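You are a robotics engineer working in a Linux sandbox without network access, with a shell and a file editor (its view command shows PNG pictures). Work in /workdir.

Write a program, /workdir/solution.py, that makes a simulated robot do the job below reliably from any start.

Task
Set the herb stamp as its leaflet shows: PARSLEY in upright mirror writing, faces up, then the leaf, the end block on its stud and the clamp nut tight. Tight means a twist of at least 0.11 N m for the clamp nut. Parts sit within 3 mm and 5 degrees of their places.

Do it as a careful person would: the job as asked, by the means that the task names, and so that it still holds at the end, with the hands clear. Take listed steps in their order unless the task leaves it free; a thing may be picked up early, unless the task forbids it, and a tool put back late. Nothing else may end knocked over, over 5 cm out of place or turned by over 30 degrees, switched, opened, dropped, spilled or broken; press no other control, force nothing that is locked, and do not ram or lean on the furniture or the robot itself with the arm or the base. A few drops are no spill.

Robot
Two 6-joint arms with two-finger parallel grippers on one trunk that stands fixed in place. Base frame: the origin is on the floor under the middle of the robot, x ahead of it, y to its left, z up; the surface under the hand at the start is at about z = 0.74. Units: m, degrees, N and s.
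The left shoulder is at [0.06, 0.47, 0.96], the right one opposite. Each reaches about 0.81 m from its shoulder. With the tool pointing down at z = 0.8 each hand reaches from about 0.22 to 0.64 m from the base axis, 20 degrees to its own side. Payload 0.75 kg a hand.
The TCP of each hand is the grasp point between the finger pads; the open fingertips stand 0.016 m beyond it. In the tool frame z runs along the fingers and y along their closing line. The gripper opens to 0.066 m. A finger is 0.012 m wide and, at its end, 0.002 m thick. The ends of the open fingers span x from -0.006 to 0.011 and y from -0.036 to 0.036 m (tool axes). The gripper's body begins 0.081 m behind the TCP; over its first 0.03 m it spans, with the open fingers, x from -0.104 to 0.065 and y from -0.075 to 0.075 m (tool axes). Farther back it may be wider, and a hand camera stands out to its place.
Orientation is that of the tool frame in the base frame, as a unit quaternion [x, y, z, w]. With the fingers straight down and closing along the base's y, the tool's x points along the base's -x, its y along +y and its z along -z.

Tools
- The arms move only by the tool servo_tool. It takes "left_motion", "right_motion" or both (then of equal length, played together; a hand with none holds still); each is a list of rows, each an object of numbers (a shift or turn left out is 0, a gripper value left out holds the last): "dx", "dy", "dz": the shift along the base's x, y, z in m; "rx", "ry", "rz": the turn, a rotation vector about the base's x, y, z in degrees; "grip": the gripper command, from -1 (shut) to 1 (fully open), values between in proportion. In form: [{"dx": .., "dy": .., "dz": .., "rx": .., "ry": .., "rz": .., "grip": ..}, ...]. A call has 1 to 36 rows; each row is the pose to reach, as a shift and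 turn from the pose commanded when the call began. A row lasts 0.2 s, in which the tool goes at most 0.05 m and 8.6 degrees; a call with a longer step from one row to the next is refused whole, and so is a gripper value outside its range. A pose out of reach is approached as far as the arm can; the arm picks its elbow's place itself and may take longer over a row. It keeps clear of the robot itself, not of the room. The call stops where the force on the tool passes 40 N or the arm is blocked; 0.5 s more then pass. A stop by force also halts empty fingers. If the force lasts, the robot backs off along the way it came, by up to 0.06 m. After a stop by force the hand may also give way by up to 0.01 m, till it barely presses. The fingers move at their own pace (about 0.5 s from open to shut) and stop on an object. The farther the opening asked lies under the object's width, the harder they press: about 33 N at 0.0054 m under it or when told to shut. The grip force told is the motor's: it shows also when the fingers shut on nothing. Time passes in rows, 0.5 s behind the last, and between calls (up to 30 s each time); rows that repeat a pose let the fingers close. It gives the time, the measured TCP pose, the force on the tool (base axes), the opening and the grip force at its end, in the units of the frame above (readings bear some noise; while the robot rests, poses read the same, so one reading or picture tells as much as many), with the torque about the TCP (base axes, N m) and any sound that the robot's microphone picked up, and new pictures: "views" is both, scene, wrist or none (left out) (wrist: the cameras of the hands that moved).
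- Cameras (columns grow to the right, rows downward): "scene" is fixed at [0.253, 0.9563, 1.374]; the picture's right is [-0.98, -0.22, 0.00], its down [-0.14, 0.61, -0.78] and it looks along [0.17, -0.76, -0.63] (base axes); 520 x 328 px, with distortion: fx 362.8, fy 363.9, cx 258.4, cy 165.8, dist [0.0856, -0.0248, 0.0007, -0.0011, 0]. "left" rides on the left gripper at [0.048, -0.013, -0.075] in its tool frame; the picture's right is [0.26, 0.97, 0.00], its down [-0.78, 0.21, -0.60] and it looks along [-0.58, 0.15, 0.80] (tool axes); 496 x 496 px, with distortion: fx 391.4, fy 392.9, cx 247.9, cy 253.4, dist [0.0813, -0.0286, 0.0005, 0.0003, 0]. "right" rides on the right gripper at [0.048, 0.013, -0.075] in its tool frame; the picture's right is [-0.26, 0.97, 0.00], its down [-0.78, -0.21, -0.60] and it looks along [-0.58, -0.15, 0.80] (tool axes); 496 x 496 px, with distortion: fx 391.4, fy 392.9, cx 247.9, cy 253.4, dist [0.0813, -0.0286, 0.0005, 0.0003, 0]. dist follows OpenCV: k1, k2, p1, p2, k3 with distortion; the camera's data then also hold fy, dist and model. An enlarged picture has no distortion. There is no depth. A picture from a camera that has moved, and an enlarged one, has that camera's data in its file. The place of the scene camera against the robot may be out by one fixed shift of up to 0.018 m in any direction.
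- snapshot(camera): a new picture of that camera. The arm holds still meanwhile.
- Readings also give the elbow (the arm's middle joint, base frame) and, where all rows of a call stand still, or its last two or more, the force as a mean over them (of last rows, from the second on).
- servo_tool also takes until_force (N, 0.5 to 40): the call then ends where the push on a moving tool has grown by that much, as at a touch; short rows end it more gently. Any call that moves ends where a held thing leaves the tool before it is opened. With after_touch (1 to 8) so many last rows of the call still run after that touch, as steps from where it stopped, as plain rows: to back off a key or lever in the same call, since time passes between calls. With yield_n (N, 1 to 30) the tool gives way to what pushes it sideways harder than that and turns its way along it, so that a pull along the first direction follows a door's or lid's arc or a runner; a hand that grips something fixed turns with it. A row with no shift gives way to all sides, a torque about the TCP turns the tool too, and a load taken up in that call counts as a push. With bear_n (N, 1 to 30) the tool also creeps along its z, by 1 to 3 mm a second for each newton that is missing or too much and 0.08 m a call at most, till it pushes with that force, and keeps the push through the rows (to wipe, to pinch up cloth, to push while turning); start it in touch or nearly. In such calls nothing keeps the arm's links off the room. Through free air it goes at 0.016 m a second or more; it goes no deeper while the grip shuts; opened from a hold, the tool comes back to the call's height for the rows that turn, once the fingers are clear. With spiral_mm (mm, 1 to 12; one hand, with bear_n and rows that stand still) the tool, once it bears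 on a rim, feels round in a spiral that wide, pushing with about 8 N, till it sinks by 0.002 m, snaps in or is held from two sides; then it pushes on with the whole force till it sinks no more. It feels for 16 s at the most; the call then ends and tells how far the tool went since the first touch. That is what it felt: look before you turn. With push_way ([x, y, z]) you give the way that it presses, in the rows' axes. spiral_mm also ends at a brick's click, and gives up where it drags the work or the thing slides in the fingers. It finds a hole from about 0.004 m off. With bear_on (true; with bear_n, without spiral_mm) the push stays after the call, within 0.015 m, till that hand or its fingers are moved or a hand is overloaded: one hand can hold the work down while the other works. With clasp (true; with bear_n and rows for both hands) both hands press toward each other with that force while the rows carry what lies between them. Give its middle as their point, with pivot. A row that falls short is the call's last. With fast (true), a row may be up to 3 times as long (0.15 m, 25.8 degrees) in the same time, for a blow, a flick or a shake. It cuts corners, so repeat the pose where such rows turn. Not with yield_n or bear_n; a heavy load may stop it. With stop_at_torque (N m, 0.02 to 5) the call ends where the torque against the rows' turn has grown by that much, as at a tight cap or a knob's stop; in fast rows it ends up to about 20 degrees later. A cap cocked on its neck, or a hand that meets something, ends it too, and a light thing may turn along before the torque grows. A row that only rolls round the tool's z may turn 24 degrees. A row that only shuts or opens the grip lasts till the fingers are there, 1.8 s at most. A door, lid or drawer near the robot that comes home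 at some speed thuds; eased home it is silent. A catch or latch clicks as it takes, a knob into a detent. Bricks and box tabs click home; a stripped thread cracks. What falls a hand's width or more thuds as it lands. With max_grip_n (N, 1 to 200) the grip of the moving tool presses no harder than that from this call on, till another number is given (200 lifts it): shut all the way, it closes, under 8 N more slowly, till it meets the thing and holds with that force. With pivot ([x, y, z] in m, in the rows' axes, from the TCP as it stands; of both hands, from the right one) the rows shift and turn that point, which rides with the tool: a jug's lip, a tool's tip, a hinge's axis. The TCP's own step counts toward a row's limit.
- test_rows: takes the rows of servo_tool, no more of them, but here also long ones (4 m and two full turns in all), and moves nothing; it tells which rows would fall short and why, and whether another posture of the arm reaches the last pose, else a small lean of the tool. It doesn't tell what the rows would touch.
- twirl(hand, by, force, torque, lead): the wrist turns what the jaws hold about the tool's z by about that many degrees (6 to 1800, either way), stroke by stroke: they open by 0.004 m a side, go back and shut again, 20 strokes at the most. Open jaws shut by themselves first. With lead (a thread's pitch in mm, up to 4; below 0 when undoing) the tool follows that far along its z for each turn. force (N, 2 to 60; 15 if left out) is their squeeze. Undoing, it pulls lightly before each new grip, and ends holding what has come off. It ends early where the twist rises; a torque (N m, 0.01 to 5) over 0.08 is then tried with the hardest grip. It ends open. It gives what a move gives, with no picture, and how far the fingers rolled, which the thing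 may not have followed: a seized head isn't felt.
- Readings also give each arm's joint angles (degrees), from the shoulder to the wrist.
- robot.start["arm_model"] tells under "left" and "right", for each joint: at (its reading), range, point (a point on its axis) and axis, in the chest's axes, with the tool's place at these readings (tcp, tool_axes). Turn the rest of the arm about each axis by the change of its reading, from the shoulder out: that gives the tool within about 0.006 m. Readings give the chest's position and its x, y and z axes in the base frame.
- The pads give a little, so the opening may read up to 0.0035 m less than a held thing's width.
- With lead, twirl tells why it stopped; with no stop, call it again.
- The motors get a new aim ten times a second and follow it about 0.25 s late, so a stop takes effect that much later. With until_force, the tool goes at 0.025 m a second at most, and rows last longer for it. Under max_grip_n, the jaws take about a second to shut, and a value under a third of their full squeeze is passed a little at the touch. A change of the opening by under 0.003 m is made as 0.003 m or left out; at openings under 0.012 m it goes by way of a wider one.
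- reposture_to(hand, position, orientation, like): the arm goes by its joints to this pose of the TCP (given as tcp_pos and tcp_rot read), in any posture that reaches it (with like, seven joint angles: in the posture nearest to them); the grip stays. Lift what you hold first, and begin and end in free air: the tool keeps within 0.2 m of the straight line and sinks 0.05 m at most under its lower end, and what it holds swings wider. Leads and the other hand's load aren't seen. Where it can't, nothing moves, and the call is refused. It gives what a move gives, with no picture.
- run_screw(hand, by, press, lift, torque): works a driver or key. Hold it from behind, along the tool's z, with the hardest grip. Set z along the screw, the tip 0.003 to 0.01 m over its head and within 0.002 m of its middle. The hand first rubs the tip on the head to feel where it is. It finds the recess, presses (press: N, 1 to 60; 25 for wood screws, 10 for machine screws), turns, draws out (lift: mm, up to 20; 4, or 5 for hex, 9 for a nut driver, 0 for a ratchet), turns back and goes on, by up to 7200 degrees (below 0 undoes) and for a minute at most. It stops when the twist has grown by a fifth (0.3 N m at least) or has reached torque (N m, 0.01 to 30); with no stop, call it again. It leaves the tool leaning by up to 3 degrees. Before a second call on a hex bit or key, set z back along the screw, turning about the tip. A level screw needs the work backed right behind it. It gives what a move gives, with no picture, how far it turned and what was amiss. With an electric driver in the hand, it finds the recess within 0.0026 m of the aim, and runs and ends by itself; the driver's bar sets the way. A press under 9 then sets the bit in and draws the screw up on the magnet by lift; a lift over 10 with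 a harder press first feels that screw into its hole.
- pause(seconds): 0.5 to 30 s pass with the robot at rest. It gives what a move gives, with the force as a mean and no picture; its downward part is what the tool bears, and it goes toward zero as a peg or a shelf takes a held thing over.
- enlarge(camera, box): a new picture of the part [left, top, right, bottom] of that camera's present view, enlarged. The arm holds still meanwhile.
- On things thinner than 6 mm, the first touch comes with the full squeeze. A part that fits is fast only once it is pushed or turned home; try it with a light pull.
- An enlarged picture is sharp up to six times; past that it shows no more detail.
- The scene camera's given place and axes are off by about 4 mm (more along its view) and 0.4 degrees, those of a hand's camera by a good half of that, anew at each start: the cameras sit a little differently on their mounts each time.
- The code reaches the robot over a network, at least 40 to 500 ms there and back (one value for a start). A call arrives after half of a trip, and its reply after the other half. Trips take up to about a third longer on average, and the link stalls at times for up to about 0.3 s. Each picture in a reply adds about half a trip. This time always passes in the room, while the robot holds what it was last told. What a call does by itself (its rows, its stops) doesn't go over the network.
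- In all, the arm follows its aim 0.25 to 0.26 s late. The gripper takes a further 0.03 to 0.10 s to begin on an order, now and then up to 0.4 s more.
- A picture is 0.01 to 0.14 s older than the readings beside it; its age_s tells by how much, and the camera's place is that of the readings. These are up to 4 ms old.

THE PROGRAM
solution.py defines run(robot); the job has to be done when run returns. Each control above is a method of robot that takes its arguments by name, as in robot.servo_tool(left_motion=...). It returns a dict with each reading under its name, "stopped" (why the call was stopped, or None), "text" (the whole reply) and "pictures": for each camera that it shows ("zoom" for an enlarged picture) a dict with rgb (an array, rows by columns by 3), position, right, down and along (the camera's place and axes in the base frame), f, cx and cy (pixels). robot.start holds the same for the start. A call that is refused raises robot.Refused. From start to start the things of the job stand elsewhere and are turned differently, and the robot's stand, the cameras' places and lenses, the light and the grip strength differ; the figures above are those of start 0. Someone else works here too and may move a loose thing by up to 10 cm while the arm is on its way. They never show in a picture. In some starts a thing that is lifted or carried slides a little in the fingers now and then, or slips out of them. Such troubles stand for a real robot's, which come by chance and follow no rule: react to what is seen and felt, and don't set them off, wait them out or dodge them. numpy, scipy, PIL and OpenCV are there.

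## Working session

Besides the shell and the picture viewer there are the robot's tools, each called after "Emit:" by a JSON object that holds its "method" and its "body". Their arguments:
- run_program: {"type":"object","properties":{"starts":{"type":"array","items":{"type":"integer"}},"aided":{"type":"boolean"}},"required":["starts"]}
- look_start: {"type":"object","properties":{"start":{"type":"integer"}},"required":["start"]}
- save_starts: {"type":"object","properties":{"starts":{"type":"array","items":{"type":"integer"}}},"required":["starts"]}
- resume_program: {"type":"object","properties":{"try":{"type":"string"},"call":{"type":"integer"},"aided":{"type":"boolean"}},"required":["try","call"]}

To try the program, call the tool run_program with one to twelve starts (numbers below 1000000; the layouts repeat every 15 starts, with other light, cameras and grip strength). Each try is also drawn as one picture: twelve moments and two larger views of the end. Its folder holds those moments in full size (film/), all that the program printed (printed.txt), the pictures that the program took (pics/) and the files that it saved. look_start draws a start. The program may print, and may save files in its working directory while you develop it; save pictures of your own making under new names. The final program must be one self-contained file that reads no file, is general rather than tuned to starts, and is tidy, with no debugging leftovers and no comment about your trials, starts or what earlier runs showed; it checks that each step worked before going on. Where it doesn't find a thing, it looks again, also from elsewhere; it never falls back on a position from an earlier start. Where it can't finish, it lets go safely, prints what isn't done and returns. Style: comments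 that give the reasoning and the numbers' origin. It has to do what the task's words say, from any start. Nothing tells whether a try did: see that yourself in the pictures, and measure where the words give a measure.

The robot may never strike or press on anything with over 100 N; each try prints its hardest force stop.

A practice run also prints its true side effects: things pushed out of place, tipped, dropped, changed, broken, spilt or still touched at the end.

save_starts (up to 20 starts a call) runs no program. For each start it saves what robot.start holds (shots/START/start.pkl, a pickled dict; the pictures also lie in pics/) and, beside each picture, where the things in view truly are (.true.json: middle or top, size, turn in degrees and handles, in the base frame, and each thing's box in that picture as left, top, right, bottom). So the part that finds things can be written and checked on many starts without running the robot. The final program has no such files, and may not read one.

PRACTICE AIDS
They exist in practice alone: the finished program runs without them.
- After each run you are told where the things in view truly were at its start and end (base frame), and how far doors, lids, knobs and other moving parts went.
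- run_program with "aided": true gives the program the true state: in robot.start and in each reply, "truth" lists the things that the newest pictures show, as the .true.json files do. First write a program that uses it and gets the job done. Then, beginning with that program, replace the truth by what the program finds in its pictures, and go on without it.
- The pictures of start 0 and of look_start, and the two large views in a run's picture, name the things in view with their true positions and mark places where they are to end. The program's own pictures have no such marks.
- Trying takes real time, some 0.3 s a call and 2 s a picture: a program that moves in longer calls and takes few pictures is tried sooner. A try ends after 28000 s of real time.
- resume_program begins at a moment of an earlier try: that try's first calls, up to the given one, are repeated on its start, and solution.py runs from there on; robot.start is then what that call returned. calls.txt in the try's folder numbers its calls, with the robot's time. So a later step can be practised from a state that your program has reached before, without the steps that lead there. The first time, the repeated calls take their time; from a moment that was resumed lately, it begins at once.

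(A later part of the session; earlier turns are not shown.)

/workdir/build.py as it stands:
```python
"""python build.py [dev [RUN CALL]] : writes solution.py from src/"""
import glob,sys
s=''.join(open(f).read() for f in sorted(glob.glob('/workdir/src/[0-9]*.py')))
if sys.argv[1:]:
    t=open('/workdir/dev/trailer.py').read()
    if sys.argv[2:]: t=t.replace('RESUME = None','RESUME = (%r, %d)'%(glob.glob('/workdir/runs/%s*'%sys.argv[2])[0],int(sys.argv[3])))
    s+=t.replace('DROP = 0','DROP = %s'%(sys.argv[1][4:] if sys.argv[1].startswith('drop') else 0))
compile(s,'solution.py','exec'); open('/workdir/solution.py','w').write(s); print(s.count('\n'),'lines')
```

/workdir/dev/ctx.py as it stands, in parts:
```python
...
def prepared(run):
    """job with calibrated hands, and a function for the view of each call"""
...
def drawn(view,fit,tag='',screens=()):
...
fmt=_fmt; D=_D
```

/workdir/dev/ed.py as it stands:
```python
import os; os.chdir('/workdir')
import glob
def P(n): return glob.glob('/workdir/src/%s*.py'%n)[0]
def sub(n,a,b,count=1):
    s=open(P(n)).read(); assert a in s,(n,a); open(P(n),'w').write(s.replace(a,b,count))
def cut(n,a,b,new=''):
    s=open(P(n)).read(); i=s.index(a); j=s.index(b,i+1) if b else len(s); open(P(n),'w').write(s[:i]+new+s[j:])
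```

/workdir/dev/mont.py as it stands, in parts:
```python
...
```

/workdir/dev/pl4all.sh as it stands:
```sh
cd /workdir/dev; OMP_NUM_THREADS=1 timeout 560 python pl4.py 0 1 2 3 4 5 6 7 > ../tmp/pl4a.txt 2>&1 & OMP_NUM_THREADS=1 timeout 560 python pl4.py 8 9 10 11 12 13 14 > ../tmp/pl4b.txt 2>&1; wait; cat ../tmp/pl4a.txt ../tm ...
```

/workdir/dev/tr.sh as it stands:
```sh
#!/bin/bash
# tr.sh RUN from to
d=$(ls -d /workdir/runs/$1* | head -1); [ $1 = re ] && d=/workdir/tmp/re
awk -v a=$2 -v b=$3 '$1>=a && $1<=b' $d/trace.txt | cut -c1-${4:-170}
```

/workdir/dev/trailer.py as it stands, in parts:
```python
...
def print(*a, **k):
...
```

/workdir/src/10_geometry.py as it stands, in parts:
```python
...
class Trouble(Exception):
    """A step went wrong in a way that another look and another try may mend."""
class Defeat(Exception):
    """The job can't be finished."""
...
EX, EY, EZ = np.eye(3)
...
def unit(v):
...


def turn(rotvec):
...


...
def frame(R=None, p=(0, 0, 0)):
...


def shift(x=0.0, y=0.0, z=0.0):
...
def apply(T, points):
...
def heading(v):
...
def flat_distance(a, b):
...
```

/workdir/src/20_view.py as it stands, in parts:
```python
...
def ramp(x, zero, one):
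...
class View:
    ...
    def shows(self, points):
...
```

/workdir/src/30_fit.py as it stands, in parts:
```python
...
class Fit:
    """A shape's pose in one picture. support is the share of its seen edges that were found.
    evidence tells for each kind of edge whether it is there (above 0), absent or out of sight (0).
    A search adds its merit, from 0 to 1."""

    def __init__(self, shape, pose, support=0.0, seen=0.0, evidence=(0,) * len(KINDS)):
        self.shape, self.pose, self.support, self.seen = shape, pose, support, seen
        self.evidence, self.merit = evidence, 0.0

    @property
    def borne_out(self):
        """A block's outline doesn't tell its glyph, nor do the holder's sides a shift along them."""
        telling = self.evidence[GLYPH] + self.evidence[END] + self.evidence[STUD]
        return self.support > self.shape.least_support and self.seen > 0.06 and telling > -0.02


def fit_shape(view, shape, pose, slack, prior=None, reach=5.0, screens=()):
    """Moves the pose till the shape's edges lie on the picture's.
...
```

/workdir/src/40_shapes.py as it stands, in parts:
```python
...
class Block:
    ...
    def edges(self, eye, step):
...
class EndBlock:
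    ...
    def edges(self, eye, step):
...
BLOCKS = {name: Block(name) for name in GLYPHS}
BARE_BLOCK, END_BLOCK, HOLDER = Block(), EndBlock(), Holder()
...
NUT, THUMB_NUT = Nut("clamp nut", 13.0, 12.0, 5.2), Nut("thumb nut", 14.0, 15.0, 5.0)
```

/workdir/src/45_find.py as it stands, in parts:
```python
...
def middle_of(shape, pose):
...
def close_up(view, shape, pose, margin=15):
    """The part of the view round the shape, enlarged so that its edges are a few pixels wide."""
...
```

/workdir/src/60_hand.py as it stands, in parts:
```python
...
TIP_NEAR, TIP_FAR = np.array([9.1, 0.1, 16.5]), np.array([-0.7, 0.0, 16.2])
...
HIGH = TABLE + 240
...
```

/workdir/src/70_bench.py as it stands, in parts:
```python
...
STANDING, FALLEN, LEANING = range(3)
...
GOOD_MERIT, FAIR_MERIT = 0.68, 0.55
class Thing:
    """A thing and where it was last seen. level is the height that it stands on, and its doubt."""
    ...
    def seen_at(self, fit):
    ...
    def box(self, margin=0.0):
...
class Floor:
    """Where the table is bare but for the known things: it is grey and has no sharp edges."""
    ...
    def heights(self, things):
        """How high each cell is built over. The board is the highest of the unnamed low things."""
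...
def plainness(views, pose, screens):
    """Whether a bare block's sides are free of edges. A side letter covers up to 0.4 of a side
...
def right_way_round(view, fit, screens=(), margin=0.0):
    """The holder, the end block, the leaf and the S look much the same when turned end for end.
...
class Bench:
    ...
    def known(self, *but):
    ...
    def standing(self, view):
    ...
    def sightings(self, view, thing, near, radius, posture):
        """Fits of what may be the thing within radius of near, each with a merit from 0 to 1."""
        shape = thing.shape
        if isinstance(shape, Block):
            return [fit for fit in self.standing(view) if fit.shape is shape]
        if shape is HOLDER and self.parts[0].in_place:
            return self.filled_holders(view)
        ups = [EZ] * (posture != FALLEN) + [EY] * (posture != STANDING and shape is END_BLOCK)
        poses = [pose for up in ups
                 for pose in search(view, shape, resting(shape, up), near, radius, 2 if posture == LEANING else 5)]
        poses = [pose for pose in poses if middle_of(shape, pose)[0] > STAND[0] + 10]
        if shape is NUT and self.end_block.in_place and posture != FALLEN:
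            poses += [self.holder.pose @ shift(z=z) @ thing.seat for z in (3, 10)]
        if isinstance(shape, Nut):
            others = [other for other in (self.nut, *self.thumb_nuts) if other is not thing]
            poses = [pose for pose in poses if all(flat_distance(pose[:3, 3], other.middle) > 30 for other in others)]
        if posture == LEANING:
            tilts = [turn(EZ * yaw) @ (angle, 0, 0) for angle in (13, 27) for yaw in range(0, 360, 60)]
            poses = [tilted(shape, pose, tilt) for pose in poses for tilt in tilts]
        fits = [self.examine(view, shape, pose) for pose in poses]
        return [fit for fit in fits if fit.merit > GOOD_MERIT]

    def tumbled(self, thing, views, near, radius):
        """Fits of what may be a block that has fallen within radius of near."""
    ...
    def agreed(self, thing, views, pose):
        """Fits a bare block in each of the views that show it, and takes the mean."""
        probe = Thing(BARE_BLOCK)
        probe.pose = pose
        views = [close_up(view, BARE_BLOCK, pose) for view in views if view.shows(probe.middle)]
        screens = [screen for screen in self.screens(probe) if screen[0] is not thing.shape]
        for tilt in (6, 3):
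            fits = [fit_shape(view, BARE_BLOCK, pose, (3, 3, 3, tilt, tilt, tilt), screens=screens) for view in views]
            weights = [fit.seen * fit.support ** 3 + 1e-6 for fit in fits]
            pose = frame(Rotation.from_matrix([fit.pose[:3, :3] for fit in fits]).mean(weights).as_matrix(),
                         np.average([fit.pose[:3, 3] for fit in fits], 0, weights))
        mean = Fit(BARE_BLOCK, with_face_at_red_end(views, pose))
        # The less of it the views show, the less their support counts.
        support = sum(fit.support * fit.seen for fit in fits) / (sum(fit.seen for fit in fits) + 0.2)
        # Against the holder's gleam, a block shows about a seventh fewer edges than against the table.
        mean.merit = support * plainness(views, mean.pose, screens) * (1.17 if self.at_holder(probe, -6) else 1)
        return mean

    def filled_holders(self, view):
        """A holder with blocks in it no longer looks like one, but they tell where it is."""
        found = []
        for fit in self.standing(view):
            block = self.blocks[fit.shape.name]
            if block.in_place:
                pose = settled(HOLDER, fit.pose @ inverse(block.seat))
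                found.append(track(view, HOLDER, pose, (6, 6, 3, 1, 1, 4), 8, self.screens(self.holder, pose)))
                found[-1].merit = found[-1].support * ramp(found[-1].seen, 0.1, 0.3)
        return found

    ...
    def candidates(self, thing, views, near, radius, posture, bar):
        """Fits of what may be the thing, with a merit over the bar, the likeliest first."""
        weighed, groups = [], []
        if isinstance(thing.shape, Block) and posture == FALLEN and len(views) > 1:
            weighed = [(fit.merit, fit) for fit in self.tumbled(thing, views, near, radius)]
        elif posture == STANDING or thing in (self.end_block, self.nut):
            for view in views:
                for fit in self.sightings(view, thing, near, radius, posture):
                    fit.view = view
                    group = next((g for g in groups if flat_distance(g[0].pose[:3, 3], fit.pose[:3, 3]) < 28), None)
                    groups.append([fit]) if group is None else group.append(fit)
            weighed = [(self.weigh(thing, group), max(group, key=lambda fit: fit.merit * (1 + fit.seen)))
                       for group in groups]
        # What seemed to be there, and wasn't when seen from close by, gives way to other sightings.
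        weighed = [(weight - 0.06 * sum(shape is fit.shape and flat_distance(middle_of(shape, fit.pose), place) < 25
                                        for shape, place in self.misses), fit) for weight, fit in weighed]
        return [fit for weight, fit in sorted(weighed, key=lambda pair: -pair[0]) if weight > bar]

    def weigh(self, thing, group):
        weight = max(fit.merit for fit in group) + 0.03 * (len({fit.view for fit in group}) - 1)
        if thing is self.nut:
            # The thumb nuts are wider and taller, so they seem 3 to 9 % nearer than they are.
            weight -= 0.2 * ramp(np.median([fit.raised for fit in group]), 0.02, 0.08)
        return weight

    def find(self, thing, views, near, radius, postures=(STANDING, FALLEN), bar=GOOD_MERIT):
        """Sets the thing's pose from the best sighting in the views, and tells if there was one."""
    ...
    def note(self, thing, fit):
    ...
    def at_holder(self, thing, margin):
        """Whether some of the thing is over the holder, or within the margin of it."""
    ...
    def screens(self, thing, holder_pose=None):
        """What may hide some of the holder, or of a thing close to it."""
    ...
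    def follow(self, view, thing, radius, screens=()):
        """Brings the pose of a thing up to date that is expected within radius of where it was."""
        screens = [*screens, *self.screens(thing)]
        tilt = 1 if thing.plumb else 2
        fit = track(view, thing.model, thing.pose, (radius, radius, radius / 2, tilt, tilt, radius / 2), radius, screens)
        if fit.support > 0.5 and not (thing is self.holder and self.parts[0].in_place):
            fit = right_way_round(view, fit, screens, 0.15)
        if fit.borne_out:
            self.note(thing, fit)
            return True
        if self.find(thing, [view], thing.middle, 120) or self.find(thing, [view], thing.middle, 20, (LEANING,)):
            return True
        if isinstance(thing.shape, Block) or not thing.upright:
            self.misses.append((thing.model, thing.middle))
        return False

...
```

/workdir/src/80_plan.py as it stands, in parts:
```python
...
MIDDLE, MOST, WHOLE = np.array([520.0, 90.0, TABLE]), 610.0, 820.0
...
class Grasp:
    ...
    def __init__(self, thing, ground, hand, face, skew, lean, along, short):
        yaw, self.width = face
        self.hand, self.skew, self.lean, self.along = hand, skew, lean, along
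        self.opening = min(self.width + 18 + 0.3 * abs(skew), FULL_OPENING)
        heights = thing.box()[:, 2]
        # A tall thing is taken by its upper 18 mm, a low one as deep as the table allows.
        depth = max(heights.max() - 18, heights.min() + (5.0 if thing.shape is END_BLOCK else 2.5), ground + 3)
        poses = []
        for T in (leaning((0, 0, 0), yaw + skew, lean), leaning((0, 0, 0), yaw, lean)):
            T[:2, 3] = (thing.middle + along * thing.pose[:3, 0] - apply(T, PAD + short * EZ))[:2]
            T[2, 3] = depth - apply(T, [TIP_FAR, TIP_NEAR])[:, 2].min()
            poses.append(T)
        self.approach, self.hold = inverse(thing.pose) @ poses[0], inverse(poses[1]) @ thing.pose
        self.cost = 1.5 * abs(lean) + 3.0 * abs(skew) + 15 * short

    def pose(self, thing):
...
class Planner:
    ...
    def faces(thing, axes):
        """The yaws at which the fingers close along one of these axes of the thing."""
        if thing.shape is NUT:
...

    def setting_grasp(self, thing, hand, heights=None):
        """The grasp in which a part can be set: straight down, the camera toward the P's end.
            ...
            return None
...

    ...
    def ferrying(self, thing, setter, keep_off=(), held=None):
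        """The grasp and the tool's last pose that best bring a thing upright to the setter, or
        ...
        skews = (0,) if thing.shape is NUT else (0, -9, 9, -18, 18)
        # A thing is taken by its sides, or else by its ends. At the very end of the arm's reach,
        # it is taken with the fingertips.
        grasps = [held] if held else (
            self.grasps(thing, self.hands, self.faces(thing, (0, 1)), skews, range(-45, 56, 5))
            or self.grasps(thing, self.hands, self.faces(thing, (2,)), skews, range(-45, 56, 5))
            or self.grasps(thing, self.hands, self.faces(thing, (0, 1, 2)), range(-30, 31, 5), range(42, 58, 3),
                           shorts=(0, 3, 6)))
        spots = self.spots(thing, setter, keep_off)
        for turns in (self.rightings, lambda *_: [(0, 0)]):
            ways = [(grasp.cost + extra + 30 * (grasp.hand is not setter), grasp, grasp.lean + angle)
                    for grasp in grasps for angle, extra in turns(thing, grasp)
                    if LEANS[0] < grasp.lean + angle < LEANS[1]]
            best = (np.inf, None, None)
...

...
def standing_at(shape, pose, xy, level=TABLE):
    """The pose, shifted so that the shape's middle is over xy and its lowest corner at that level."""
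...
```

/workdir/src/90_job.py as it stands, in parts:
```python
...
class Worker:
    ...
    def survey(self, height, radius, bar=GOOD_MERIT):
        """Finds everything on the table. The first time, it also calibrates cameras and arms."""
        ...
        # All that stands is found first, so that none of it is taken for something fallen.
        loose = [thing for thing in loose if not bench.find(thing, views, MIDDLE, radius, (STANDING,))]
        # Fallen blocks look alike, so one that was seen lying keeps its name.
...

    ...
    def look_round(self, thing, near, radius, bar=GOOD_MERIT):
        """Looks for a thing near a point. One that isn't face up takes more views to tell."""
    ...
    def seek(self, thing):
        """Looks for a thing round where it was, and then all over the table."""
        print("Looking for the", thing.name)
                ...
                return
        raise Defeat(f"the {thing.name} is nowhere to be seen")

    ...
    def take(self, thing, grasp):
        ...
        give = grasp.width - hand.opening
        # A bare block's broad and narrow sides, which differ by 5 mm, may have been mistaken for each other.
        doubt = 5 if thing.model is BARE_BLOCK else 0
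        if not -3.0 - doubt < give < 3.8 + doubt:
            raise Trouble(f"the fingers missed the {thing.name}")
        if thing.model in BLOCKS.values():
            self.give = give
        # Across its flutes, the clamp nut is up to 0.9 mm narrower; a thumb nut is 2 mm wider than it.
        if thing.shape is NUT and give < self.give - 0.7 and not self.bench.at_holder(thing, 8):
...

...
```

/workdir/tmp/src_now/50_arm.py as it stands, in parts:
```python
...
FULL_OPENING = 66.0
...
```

```bash
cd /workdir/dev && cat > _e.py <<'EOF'
from ed import *
# A
sub('70','''    @property
    def middle(self):''','''    @property
    def askew(self):
        """Whether it leans on something, with none of its faces down."""
        return np.abs(self.pose[2, :3]).max() < 0.99

    @property
    def middle(self):''')
sub('80','''        # A tall thing is taken by its upper 18 mm, a low one as deep as the table allows.
        depth = max(heights.max() - 18, heights.min() + (5.0 if thing.shape is END_BLOCK else 2.5), ground + 3)
''','''        # A tall thing is taken by its upper 18 mm, one that leans from below its widest part, and a
        # low one as deep as the table allows.
        depth = max(heights.max() - (26 if thing.askew else 18),
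                    heights.min() + (5.0 if thing.shape is END_BLOCK else 2.5), ground + 3)
''')
sub('80','''        self.cost = 1.5 * abs(lean) + 3.0 * abs(skew) + 15 * short
''','''        self.cost = 1.5 * abs(lean) + 3.0 * abs(skew) + 15 * short + 10 * max(self.width + 18 - FULL_OPENING, 0)
''')
cut('80','''        """The yaws at which the fingers close along''','''    def setting_grasp''','''        """The yaws at which the fingers close along one of these axes of the thing, and its widths
        there. Where the axis slopes, they meet two edges."""
        if thing.shape is NUT:
            return [(yaw, 2 * NUT.radius) for yaw in range(0, 360, 15)]
        lines = [unit(thing.pose[:2, k]) for k in axes if abs(thing.pose[2, k]) < 0.87]
        return [(heading(line) + side, np.ptp(thing.box()[:, :2] @ line)) for line in lines for side in (-90, 90)]

''')
cut('80','''        # A thing is taken by its sides, or else''','''            ways = [(grasp.cost''','''        # A thing is taken by its sides, or else by its ends. At the very end of the arm's reach,
        # it is taken with the fingertips. At the holder room is short, so there it is taken in
        # whichever way is easiest, and stood up only later.
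        cramped = self.bench.at_holder(thing, 8)
        grasps = [held] if held else (
            self.grasps(thing, self.hands, self.faces(thing, range(2 + cramped)), skews, range(-45, 56, 5))
            or self.grasps(thing, self.hands, self.faces(thing, (2,)), skews, range(-45, 56, 5))
            or self.grasps(thing, self.hands, self.faces(thing, (0, 1, 2)), range(-30, 31, 5), range(42, 58, 3),
                           shorts=(0, 3, 6)))
        spots = self.spots(thing, setter, keep_off)
        for turns in [self.rightings] * (not cramped) + [lambda *_: [(0, 0)]]:
''')
sub('90','''        # A bare block's broad and narrow sides, which differ by 5 mm, may have been mistaken for each other.
        doubt = 5 if thing.model is BARE_BLOCK else 0
        if not -3.0 - doubt < give < 3.8 + doubt:
            raise Trouble(f"the fingers missed the {thing.name}")
        if thing.model in BLOCKS.values():
''','''        # A bare block's broad and narrow sides, which differ by 5 mm, may have been mistaken for
        # each other, and a thing that leans may turn flat between the fingers.
        doubt = 5 if thing.model is BARE_BLOCK else 0
        if hand.empty or not -3.0 - doubt < give < (np.inf if thing.askew else 3.8 + doubt):
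            raise Trouble(f"the fingers missed the {thing.name}")
        if thing.model in BLOCKS.values() and thing.plumb:
''')
# B
sub('70','''        # What seemed to be there, and wasn't when seen from close by, gives way to other sightings.
        weighed = [(weight - 0.06 * sum(shape is fit.shape and flat_distance(middle_of(shape, fit.pose), place) < 25
                                        for shape, place in self.misses), fit) for weight, fit in weighed]
''','''        weighed = [(weight - self.discredit(fit), fit) for weight, fit in weighed]
''')
sub('70','''    def weigh(self, thing, group):''','''    def discredit(self, fit):
        """What seemed to be there, and wasn't when seen from close by, gives way to other sightings.
        A glyph does so at once: if it can't be read from above, its block leans."""
        count = sum(shape is fit.shape and flat_distance(middle_of(shape, fit.pose), place) < 25
                    for shape, place in self.misses)
        return min(0.35 * count, 0.4) if fit.shape in BLOCKS.values() else 0.06 * count

    def weigh(self, thing, group):''')
sub('90','''if not bench.find(thing, views, MIDDLE, radius, (STANDING,))]''','''if not bench.find(thing, views, MIDDLE, radius, (STANDING,))]''')
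# C
sub('70','''        # Against the holder's gleam, a block shows about a seventh fewer edges than against the table.
        mean.merit = support * plainness(views, mean.pose, screens) * (1.17 if self.at_holder(probe, -6) else 1)
        return mean
''','''        mean.merit = support * plainness(views, mean.pose, screens) * self.allowance(probe)
        return mean

    def allowance(self, thing):
        """Against the holder's gleam, a bare block shows about a seventh fewer edges than against the table."""
        return 1.17 if thing.model is BARE_BLOCK and self.at_holder(thing, -6) else 1
''')
sub('70','''            fit = right_way_round(view, fit, screens, 0.15)
        if fit.borne_out:''','''            fit = right_way_round(view, fit, screens, 0.15)
        fit.support *= self.allowance(thing)
        if fit.borne_out:''')
# D
sub('70','''        if shape is HOLDER and self.parts[0].in_place:
            return self.filled_holders(view)
''','''        if shape is HOLDER and (fits := self.filled_holders(view)):
            return fits
''')
sub('70','''                found[-1].merit = found[-1].support * ramp(found[-1].seen, 0.1, 0.3)
        return found''','''                found[-1].merit = found[-1].support * ramp(found[-1].seen, 0.1, 0.3)
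        return [fit for fit in found if fit.merit > GOOD_MERIT]''')
EOF
python _e.py; cd ..; sed -n 1,75p src/30_fit.py | head -120; grep -n "borne_out" -A6 src/30_fit.py; bash dev/tr.sh 054_start269 528 606 170 | grep -v "move \|renewed"
```

```text
# ---------------------------------------------------------------------------------------------
# Fitting a shape's edges to a picture
# ---------------------------------------------------------------------------------------------

# An edge is the RIM of a thing against what lies behind it, a CREASE between two of its faces,
# the outline of a red GLYPH, the lip of a dark HOLE, the holder's STUD, or an END of the holder.
RIM, CREASE, GLYPH, HOLE, STUD, END = KINDS = range(6)
# For each kind, more than this share is found of edges that are there, and less of others.
BARS = (0.0, 0.0, 0.42, 0.42, 0.42, 0.33)
# Brightness and two colour differences; the latter count more, as shadows leave them alone.
CHANNELS = np.array([[0.33, 0.8, 0.0], [0.34, -0.8, 0.8], [0.33, 0.0, -0.8]], np.float32)


def edge_points(at, along, outward, kind):
    """Edges are held as rows of: place (3), direction (3), the way out of the thing (3), kind."""
    at = np.atleast_2d(at)
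    columns = [np.broadcast_to(v, at.shape) for v in (at, along, outward)]
    return np.hstack(columns + [np.full((len(at), 1), kind)])


def line_edge(a, b, outward, kind, step):
    a, b = np.asarray(a, float), np.asarray(b, float)
    count = max(1, int(round(np.linalg.norm(b - a) / step)))
    share = (np.arange(count)[:, None] + 0.5) / count
    return edge_points(a + (b - a) * share, unit(b - a), outward, kind)


def box_edges(low, high, eye, step, rounding=0.0, trim=1.0):
    """The edges of a box with rounded edges that the eye sees; trim spares the corners."""
    low, high = np.asarray(low, float), np.asarray(high, float)
    middle, half, axes, found = (low + high) / 2, (high - low) / 2, np.eye(3), []
    for k, si, sj in itertools.product(range(3), (-1, 1), (-1, 1)):
        i, j = (k + 1) % 3, (k + 2) % 3
        ni, nj = si * axes[i], sj * axes[j]
        core = middle + ni * (half[i] - rounding) + nj * (half[j] - rounding)
        facing = int((eye - core) @ ni > rounding) + int((eye - core) @ nj > rounding)
        if facing == 0:
            continue
        outward = unit(ni + nj)
        if facing == 1:
            graze = unit(np.cross(axes[k], eye - core))
            outward = graze * np.sign(graze @ outward)
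        core, reach = core + rounding * outward, axes[k] * (half[k] - trim)
        found.append(line_edge(core - reach, core + reach, outward, (RIM, CREASE)[facing - 1], step))
    return np.vstack(found)


def circle_edge(centre, radius, kind, step):
    angle = np.linspace(0, 2 * np.pi, max(12, int(2 * np.pi * radius / step)), endpoint=False)
    outward = np.stack([np.cos(angle), np.sin(angle), 0 * angle], 1)
    return edge_points(centre + radius * outward, np.cross(EZ, outward), outward, kind)


def cylinder_edges(x, radius, foot, top, bevel, eye, step):
    """The seen edges of an upright cylinder about (x, 0), looked at from above."""
    toward = (eye - (x, 0, 0)) * (1, 1, 0)
    lid, base = (circle_edge(np.array([x, 0, z]), radius, RIM, step) for z in (top, foot + bevel))
    lid[:, :3] -= bevel * lid[:, 6:9]
    near = lid[:, 6:9] @ toward > radius
    lid[near, 9] = CREASE
    # The foot often lies in shadow, so it counts no more than a crease.
    base[:, 9] = CREASE
    found = [lid, base[near]]
    if np.linalg.norm(toward) > 1.5 * radius:
        aside = np.degrees(np.arccos(radius / np.linalg.norm(toward)))
        for sign in (-1, 1):
            outward = turn(EZ * sign * aside) @ unit(toward)
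            side = radius * outward + (x, 0, 0)
            found.append(line_edge(side + EZ * foot, side + EZ * top, outward, CREASE, step))
    return np.vstack(found)


def edges_in_picture(view, pose, edges):
134:    def borne_out(self):
135-        """A block's outline doesn't tell its glyph, nor do the holder's sides a shift along them."""
136-        telling = self.evidence[GLYPH] + self.evidence[END] + self.evidence[STUD]
137-        return self.support > self.shape.least_support and self.seen > 0.06 and telling > -0.02
138-
139-
140-def fit_shape(view, shape, pose, slack, prior=None, reach=5.0, screens=()):
 528   grip 20 w20.1 f0 [405.1 160.6 830.1|y12.8 l9.1]
 528  seek L
 528   PRINT Looking for the L
 528   look_round L [406.1 162.4 816.3] 200
 528    look_over [406.1 162.4 816.3] 130 955.00
 534  found L [394.5 172.1 736.4|0.0 0.0 19.8] true [392 161 765] y21 t55
 534 inspect
 537   track holder sup 0.88 seen 0.67 d [0.0 -0.2 -0.1|-1.8 0.1 -0.0] -> [396.0 160.5 742.6|-1.8 0.1 12.9]
 537   seen holder [396.  160.8 750.6] y12.9 true [393 158 758] y12 t0
 537   track P sup 0.83 seen 0.45 d [-0.9 0.7 -0.0|0.0 -0.1 0.9] -> [477.3 180.2 750.5|0.0 -0.1 13.8]
 537   sits P True
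 537   track A sup 0.66 seen 0.42 d [-1.3 0.5 -0.0|-0.0 0.0 0.8] -> [460.4 176.1 750.5|-0.0 0.0 13.8]
 537   sits A True
 537   track R sup 0.74 seen 0.44 d [-1.3 0.6 -0.1|0.1 0.1 0.9] -> [443.9 172.4 750.5|0.1 0.1 13.8]
 537   sits R True
 537   track S sup 0.62 seen 0.97 d [-0.9 0.7 -0.1|-0.4 -0.1 4.0] -> [427.7 168.7 750.4|-0.4 -0.1 17.0]
 537   sits S True
 537 set_part L grasp(left w22 lean0 skew0 along0 cost0)
 537  take L grasp(left w22 lean0 skew0 along0 cost0)
 539    track L sup 0.18 seen 0.81 d [-8.9 -10.8 2.0|-0.4 -0.0 -8.8] -> [389.9 158.9 738.4|-0.4 -0.0 11.0]
 539 PRINT Trouble: the L is not where it was
 539 recover
 539  seek L
 539   PRINT Looking for the L
 539   look_round L [394.5 172.1 751.3] 200
 539    look_over [394.5 172.1 751.3] 130 955.00
 544  found L [394.8 170.9 734.8|0.0 -0.0 20.1] true [392 161 765] y21 t55
 544 inspect
 547   track holder sup 0.87 seen 0.67 d [-0.1 -0.0 -0.2|-1.6 0.0 0.0] -> [395.9 160.7 742.4|-1.6 0.0 13.0]
 547   seen holder [395.9 160.9 750.4] y13.0 true [393 158 758] y12 t0
 547   track P sup 0.84 seen 0.43 d [-1.1 0.8 -0.0|0.0 -0.0 0.7] -> [477.0 180.4 750.4|0.0 -0.0 13.7]
 547   sits P True
 547   track A sup 0.65 seen 0.41 d [-1.5 0.4 -0.0|-0.0 -0.0 1.8] -> [460.1 176.2 750.4|-0.0 -0.0 14.8]
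 547   sits A True
 547   track R sup 0.74 seen 0.44 d [-1.4 0.5 -0.0|0.1 0.1 0.2] -> [443.7 172.5 750.4|0.1 0.1 13.2]
 547   sits R True
 547   track S sup 0.61 seen 0.99 d [-0.9 0.6 -0.1|-0.5 -0.1 4.3] -> [427.5 168.8 750.3|-0.5 -0.1 17.3]
 547   sits S True
 547 set_part L grasp(left w22 lean0 skew0 along0 cost100)
 547  take L grasp(left w22 lean0 skew0 along0 cost100)
 549    track L sup 0.32 seen 0.91 d [-7.4 -9.5 4.3|-0.8 -0.0 -8.8] -> [391.1 159.4 739.1|-0.8 -0.0 11.3]
 549 PRINT Trouble: the L is not where it was
 549 recover
 549  seek L
 549   PRINT Looking for the L
 549   look_round L [394.8 170.9 749.6] 200
 549    look_over [394.8 170.9 749.6] 130 955.00
 554  found L [394.4 170.6 734.1|0.0 0.0 20.1] true [392 161 765] y21 t55
 554 inspect
 557   track holder sup 0.89 seen 0.67 d [0.1 -0.3 0.1|-1.7 0.0 0.0] -> [396.1 160.7 742.5|-1.7 0.0 13.0]
 557   seen holder [396.  160.9 750.5] y13.0 true [393 158 758] y12 t0
 557   track P sup 0.84 seen 0.43 d [-0.9 0.8 -0.1|-0.0 -0.0 1.0] -> [477.3 180.4 750.4|-0.0 -0.0 14.0]
 557   sits P True
 557   track A sup 0.69 seen 0.43 d [-1.0 0.5 -0.0|-0.0 0.0 -0.3] -> [460.7 176.4 750.5|-0.0 0.0 12.7]
 557   sits A True
 557   track R sup 0.76 seen 0.44 d [-1.3 0.6 -0.1|0.1 0.0 0.6] -> [443.9 172.6 750.4|0.1 0.0 13.6]
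 557   sits R True
 557   track S sup 0.64 seen 0.99 d [-1.0 0.6 -0.1|-0.4 -0.0 4.5] -> [427.6 168.8 750.4|-0.4 -0.0 17.4]
 557   sits S True
 557 ferry L
 557  take L grasp(left w22 lean0 skew0 along0 cost0)
 560    track L sup 0.30 seen 0.69 d [13.9 -3.2 3.3|-2.0 0.3 -8.2] -> [408.6 172.4 737.4|-2.0 0.3 11.9]
 560 PRINT Trouble: the L is not where it was
 560 recover
 560  seek L
 560   PRINT Looking for the L
 560   look_round L [394.4 170.6 749. ] 200
 560    look_over [394.4 170.6 749. ] 130 955.00
 566  found L [394.6 170.9 735.1|0.0 0.0 19.4] true [392 161 765] y21 t55
 566 inspect
 569   track holder sup 0.88 seen 0.67 d [0.1 -0.1 0.0|-1.8 -0.1 0.0] -> [396.2 160.8 742.5|-1.8 -0.1 13.0]
 569   seen holder [396.1 161.  750.5] y13.0 true [393 158 758] y12 t0
 569   track P sup 0.85 seen 0.43 d [-1.1 0.8 -0.1|0.0 -0.0 0.8] -> [477.2 180.6 750.4|0.0 -0.0 13.8]
 569   sits P True
 569   track A sup 0.68 seen 0.42 d [-1.3 0.6 -0.0|-0.0 0.0 0.1] -> [460.5 176.5 750.5|-0.0 0.0 13.1]
 569   sits A True
 569   track R sup 0.74 seen 0.44 d [-1.3 0.6 -0.1|0.1 0.1 0.9] -> [443.9 172.7 750.4|0.1 0.1 13.9]
 569   sits R True
 569   track S sup 0.61 seen 0.99 d [-1.1 0.6 -0.1|-0.5 -0.0 4.2] -> [427.6 168.9 750.4|-0.5 -0.0 17.2]
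 569   sits S True
 569 ferry L
 569  take L grasp(left w22 lean15 skew0 along0 cost22)
 572    track L sup 0.22 seen 0.95 d [-7.5 -0.3 4.8|-2.6 -0.4 -3.7] -> [387.6 168.2 739.8|-2.6 -0.4 15.7]
 572 PRINT Trouble: the L is not where it was
 572 recover
 572  seek L
 572   PRINT Looking for the L
 572   look_round L [394.6 170.9 749.9] 200
 572    look_over [394.6 170.9 749.9] 130 955.00
 578  found L [394.5 170.8 735.3|0.0 0.0 20.5] true [392 161 765] y21 t55
 578 inspect
 581   track holder sup 0.88 seen 0.67 d [-0.1 -0.5 0.2|-1.7 -0.0 -0.1] -> [396.1 160.6 742.7|-1.7 -0.0 12.9]
 581   seen holder [396.1 160.8 750.7] y12.9 true [393 158 758] y12 t0
 581   track P sup 0.84 seen 0.45 d [-0.9 0.8 -0.0|0.0 -0.0 0.7] -> [477.4 180.2 750.7|0.0 -0.0 13.6]
 581   sits P True
 581   track A sup 0.68 seen 0.43 d [-1.3 0.5 -0.0|-0.0 0.0 1.2] -> [460.5 176.1 750.7|-0.0 0.0 14.1]
 581   sits A True
 581   track R sup 0.77 seen 0.41 d [-1.3 0.6 -0.0|0.1 0.0 0.6] -> [443.9 172.3 750.7|0.1 0.0 13.6]
 581   sits R True
 581   track S sup 0.60 seen 0.97 d [-0.9 0.6 -0.1|-0.4 0.0 3.8] -> [427.7 168.7 750.6|-0.4 0.0 16.7]
 581   sits S True
 581 ferry L
 581  take L grasp(left w22 lean-15 skew0 along0 cost22)
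 583    track L sup 0.46 seen 0.98 d [-1.3 -11.1 19.8|0.4 0.4 0.6] -> [397.2 159.9 755.2|0.4 0.4 21.1]
 583 PRINT Trouble: the L is not where it was
 583 recover
 583  seek L
 583   PRINT Looking for the L
 583   look_round L [394.5 170.8 750.2] 200
 583    look_over [394.5 170.8 750.2] 130 955.00
 588    look_over [394.5 170.8 750.2] 200 980.00
 594    survey 955.00 610.00 0.68
 594     look_over [520.  90. 740.] 610.00 955.00
```

```bash
cd /workdir/dev && cat > t_lean.py <<'EOF'
from ctx import *
job,L,first,V=prepared('054_start269')
b=job.bench
calls=[i for i in range(584,595) if 'pictures' in L[i][2] and any(k in L[i][2]['pictures'] for k in('left','right'))]
say(calls)
views=[V(i) for i in calls]
b.holder.pose=frame(turn(EZ*13.0),(396.1,160.8,742.7)); b.holder.lost=False
for p in b.parts[:4]: p.in_place=True; p.lost=False
b.note(b.holder,Fit(HOLDER,b.holder.pose))
Lb=b.blocks['L']; Lb.pose=frame(turn(EZ*20.5),(394.5,170.8,735.3))
for i,v in zip(calls,views):
    say(i,[(f.shape.name,round(f.merit,2),round(f.support,2),fmt(f.pose)) for f in b.standing(v) if np.linalg.norm(f.pose[:2,3]-(395,165))<50])
fits=b.tumbled(Lb,views,Lb.middle,200)
for f in sorted(fits,key=lambda f:-f.merit)[:4]: say(round(f.merit,2),fmt(f.pose),middle_of(f.shape,f.pose).round())
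ims=[]
for v in views:
    p=close_up(v,BARE_BLOCK,shift(395,163,752),35); ims.append(cv2.resize(np.clip(p.rgb[::-1,::-1,::-1],0,255).astype(np.uint8),(300,300)))
cv2.imwrite('/workdir/tmp/m.png',np.hstack(ims))
EOF
OMP_NUM_THREADS=1 timeout 500 python t_lean.py
```

```text
[585, 588, 590, 592, 594]
585 [('S', 0.94, np.float64(0.62), '[438.0 166.0 737.2|-1.6 -0.3 12.3]')]
588 [('S', 0.96, np.float64(0.65), '[434.1 159.0 734.1|-5.8 0.1 13.3]')]
590 [('S', 0.95, np.float64(0.67), '[434.1 168.2 738.0|-2.0 -0.4 13.4]')]
592 [('L', 0.93, np.float64(0.39), '[393.0 175.4 742.7|-2.7 0.4 20.1]'), ('S', 0.96, np.float64(0.68), '[433.9 165.6 735.8|-2.9 -0.9 12.2]')]
594 [('S', 0.97, np.float64(0.7), '[431.7 162.3 736.5|-5.3 0.3 12.4]')]
0.61 [402.1 152.3 754.6|61.6 0.6 -157.9] [397. 164. 762.]
0.56 [374.1 172.7 745.7|6.4 -74.4 96.2] [377. 159. 750.]
0.56 [397.7 158.5 776.3|y-162.3 l22.9] [396. 164. 763.]
0.55 [405.8 184.3 751.6|81.4 -2.7 14.2] [409. 170. 754.]
```

View /workdir/tmp/m.png

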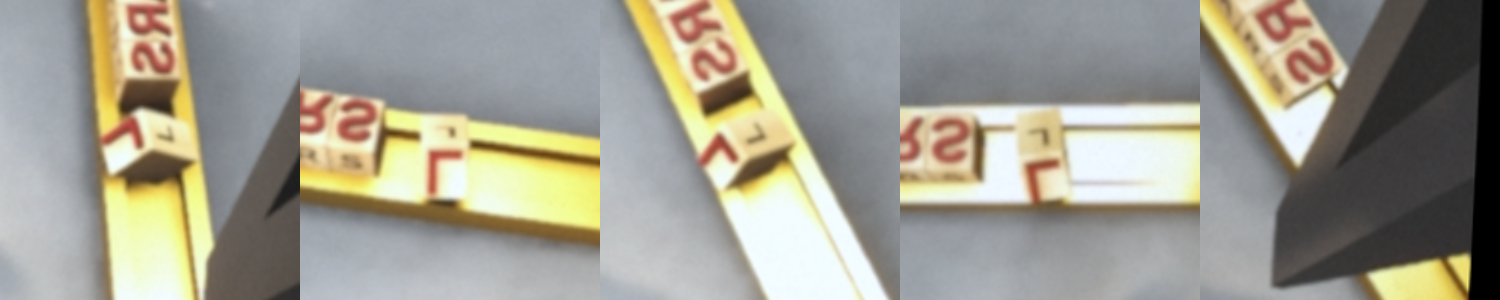

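```bash
cd /workdir/dev && cat > _e.py <<'EOF'
from ed import *
sub('70','min(0.35 * count, 0.4) if fit.shape in BLOCKS.values() else 0.06 * count','count * (0.35 if fit.shape in BLOCKS.values() else 0.06)')
cut('90','''        """Looks for a thing round where it was, and then''','''        raise Defeat(f"the {thing.name} is nowhere''','''        """Looks for a thing round where it was, then all over the table, and then again with less
        demand on what is seen."""
        print("Looking for the", thing.name)
        for height, radius, bar in ((HIGH - 25, MOST, GOOD_MERIT), (HIGH + 15, WHOLE, FAIR_MERIT)):
            if thing.pose is not None and self.look_round(thing, thing.middle, 200, bar):
                return
            self.survey(height, radius, bar)
            if not thing.lost:
                return
''')
EOF
python _e.py; cat >> t_lean.py <<'EOF'
best=max(fits,key=lambda f:f.merit); pose=best.pose
probe=Thing(BARE_BLOCK); probe.pose=pose
scr=[s for s in b.screens(probe) if s[0] is not Lb.shape]
vs=[close_up(v,BARE_BLOCK,pose) for v in views if v.shows(probe.middle)]
say('plain',plainness(vs,pose,scr)); ims=[]
for v in vs:
    f=fit_shape(v,BARE_BLOCK,pose,(3,3,3,3,3,3),screens=scr); say(round(f.support,2),round(f.seen,2),fmt(f.pose)); ims.append(cv2.resize(drawn(v,f,'',scr),(350,350)))
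cv2.imwrite('/workdir/tmp/m.png',np.hstack(ims))
EOF
OMP_NUM_THREADS=1 timeout 500 python t_lean.py | tail -7
```

```text
0.56 [397.7 158.5 776.3|y-162.3 l22.9] [396. 164. 763.]
0.55 [405.8 184.3 751.6|81.4 -2.7 14.2] [409. 170. 754.]
plain 1.0
0.62 0.84 [402.6 151.6 755.0|61.5 0.4 -158.2]
0.5 0.96 [402.1 152.2 754.2|61.4 1.2 -158.8]
0.6 0.87 [402.5 152.8 752.9|61.3 1.4 -157.6]
0.53 0.86 [402.3 150.9 754.7|65.2 -1.0 -156.7]
```

View /workdir/tmp/m.png

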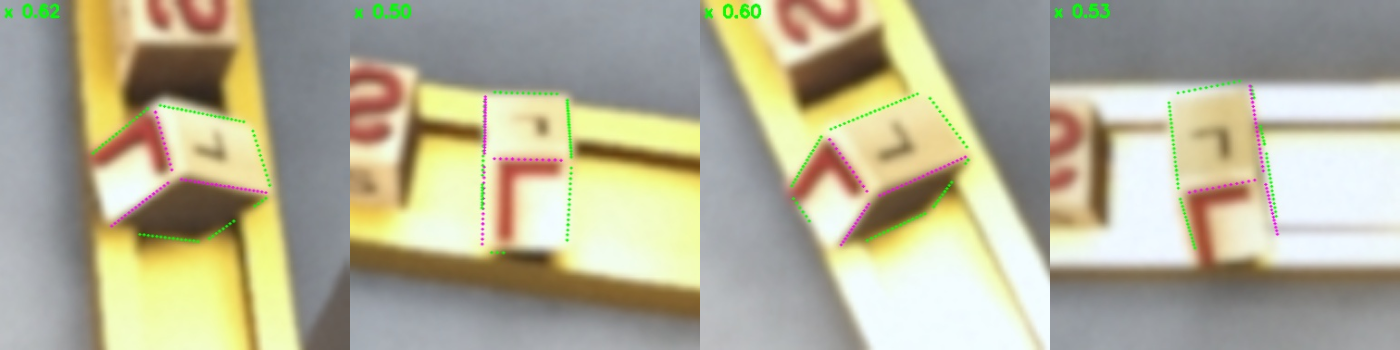

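```bash
cd /workdir/dev && cat > t_cross.py <<'EOF'
from ctx import *
import time
job,L,first,V=prepared('054_start267')
b=job.bench; views=[V(i) for i in first]
for t in [*b.blocks.values(),b.holder,b.end_block,b.nut]: b.find(t,views,MIDDLE,MOST,(STANDING,))
b.floor=Floor(views,b.known())
b.holder.pose=frame(turn(EZ*-94.8),(454.3,-188.9,742.3))
for p in b.parts[:5]: p.in_place=True; p.lost=False
b.note(b.holder,Fit(HOLDER,b.holder.pose))
E=b.blocks['E']; setter=job.hands[1]
def eul(p,e): return frame(Rotation.from_euler('xyz',e,degrees=True).as_matrix(),p)
for name,thing,pose in [('55',E,eul((447.0,-182.0,757.6),(55.7,0.4,84.8))),('36',E,standing_at(BARE_BLOCK,eul((0,0,0),(36,0,85)),np.array([456,-183.]),750)),
    ('flat across',E,standing_at(BARE_BLOCK,eul((0,0,0),(90,0,85)),np.array([456,-183.]),758)),
    ('flat along',E,standing_at(BARE_BLOCK,eul((0,0,0),(0,90,85)),np.array([456,-175.]),750)),
    ('upright',E,standing_at(BARE_BLOCK,eul((0,0,0),(0,0,85)),np.array([454.5,-186.]),750)),
    ('lean on row',E,standing_at(BARE_BLOCK,eul((0,0,0),(0,-30,85)),np.array([455.5,-180.]),750)),
    ('end side',b.end_block,standing_at(END_BLOCK,eul((0,0,0),(90,0,85)),np.array([490,-130.]),740))]:
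    keep=thing.pose; thing.seen_at(Fit(BARE_BLOCK if thing is E else END_BLOCK,pose)); t=time.time()
    g,end=job.planner.ferrying(thing,setter)
    say(name,thing.askew,fmt(g),'at',fmt(g.pose(thing)),'tip z %.1f'%apply(g.pose(thing),TIP_FAR)[2],'->',fmt(end),fmt(end@g.hold),'%.1fs'%(time.time()-t)); thing.pose=keep
EOF
OMP_NUM_THREADS=1 timeout 500 python t_cross.py
```

```text
55 True grasp(right w37 lean0 skew0 along0 cost0) at [459.2 -183.6 777.8|y-94.9 l0.0] tip z 761.6 -> [519.6 -219.7 769.3|y140.0 l0.0] [527.9 -210.6 749.1|55.7 0.4 -40.3] 14.5s
36 True grasp(right w35 lean0 skew0 along0 cost0) at [456.0 -182.5 777.8|y85.0 l0.0] tip z 761.6 -> [520.1 -219.5 767.8|y80.0 l0.0] [511.4 -218.5 746.5|36.0 0.0 80.0] 2.7s
flat across False grasp(right w30 lean0 skew0 along0 cost0) at [456.0 -182.5 778.5|y85.0 l0.0] tip z 762.3 -> [520.4 -220.3 760.5|y-40.0 l0.0] [529.6 -208.6 751.0|90.0 0.0 -40.0] 9.3s
flat along False grasp(right w22 lean0 skew0 along0 cost0) at [456.0 -175.5 777.8|y-95.0 l0.0] tip z 761.6 -> [520.4 -235.7 767.8|y40.0 l0.0] [531.4 -226.4 748.5|140.0 90.0 0.0] 5.9s
upright False grasp(right w22 lean0 skew0 along0 cost0) at [454.5 -185.5 778.2|y85.0 l0.0] tip z 762.0 -> [520.1 -219.5 768.2|y80.0 l0.0] [520.0 -220.0 740.0|0.0 0.0 80.0] 2.7s
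lean on row True grasp(right w22 lean0 skew0 along0 cost0) at [455.5 -179.5 777.8|y85.0 l0.0] tip z 761.6 -> [520.1 -219.5 767.8|y80.0 l0.0] [521.3 -212.7 744.2|-0.0 -30.0 80.0] 2.3s
end side False grasp(right w52 lean0 skew0 along0 cost40) at [489.5 -130.0 761.5|y175.0 l0.0] tip z 745.3 -> [392.4 -43.7 761.5|y40.0 l0.0] [398.1 -38.9 751.0|90.0 0.0 -50.0] 4.4s
```

```bash
cd /workdir && bash dev/pl4all.sh
```

```text
0 left P/l20> +P +A +R S/l10> +S +L +E Y/l0> +Y +leaf +end  clam/l30> +clam t12
1 left DRAG(l l20 a0 112mm 24deg awk 108>0) +P A/l0> +A +R +S L/r5> +L E/l15> +E Y/l15> +Y +leaf:37 end /r10> +end  clam/r5> +clam t24
2 right DRAG(r l0 a0 36mm -24deg awk 37>0) P/l0> +P A/r20> +A R/l50> +R S/l5> +S L/l45> +L E/l5> +E +Y leaf/r20> +leaf +end :17 +clam t22
3 left end /l0> DRAG(r l10 a0 66mm 24deg awk 67>0) P/l35> +P A/l45> +A R/l40> +R S/l20> +S +L E/l45> +E +Y +leaf +end  +clam:37 t19
4 left DRAG(r l0 a0 218mm 24deg awk 174>0) +P +A R/l50> +R S/r40> +S L/r25> +L E/l15> +E +Y leaf/r40> +leaf end /r10> +end  clam/r5> +clam t19
5 left leaf/l5> DRAG(r l30 a60 182mm -12deg awk 179>0) +P A/l30> +A +R +S L/l-30> +L +E +Y +leaf +end  clam/r0> +clam t14
6 left R/l0> DRAG(r l-10 a0 64mm 36deg awk 82>0) +P +A +R S/l5> +S +L E/l-20> +E +Y +leaf end /r35> +end  clam/l-30> +clam t17
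7 right DRAG(r l0 a0 23mm 12deg awk 24>0) P/r20> +P +A R/r0> +R S/l0>lying S/r-30> +S +L +E +Y leaf/l25> +leaf +end  +clam t15
8 left DRAG(l l0 a0 66mm -12deg awk 59>0) +P:12 +A +R +S +L +E +Y leaf/l40> +leaf end /r10> +end  +clam:38 t11
9 right P/l40> +P A/l40> +A R/r-10> +R S/l0> +S L/r15> +L E/r55> +E Y/l30> +Y +leaf end /r-20> +end  +clam t21
10 left A/l0> Y/l0> clam/l0> DRAG(r l10 a0 170mm -36deg awk 184>0) +P:28 +A R/l25> +R S/l25> +S L/l-35> +L E/l-35> +E +Y +leaf +end  +clam t24
11 left DRAG(l l20 a0 80mm 36deg awk 103>0) +P A/l45> +A R/l45> +R +S +L E/l0> +E Y/l25> +Y leaf/l0> +leaf end /r5> +end  clam/r40> +clam t21
12 right DRAG(r l30 a60 179mm -0deg awk 154>0) P/l0> +P A/r-10> +A R/l0> +R S/r20> +S L/l20> +L E/l25> +E Y/l30> +Y +leaf +end  clam/l0> +clam t23
13 left DRAG(r l10 a0 193mm 60deg awk 243>0) P/l45> +P A/l50> +A R/l10> +R S/l25> +S L/l0> +L E/l50> +E +Y +leaf end /l20> +end  +clam t17
14 left P/l20> +P A/l15> +A +R +S L/l35> +L +E Y/l-25> +Y +leaf:21 +end :137 clam/r0> +clam t12
```

```bash
cd /workdir && cp -r src snap/src_055 && python build.py drop0.5
```

```text
2605 lines
```

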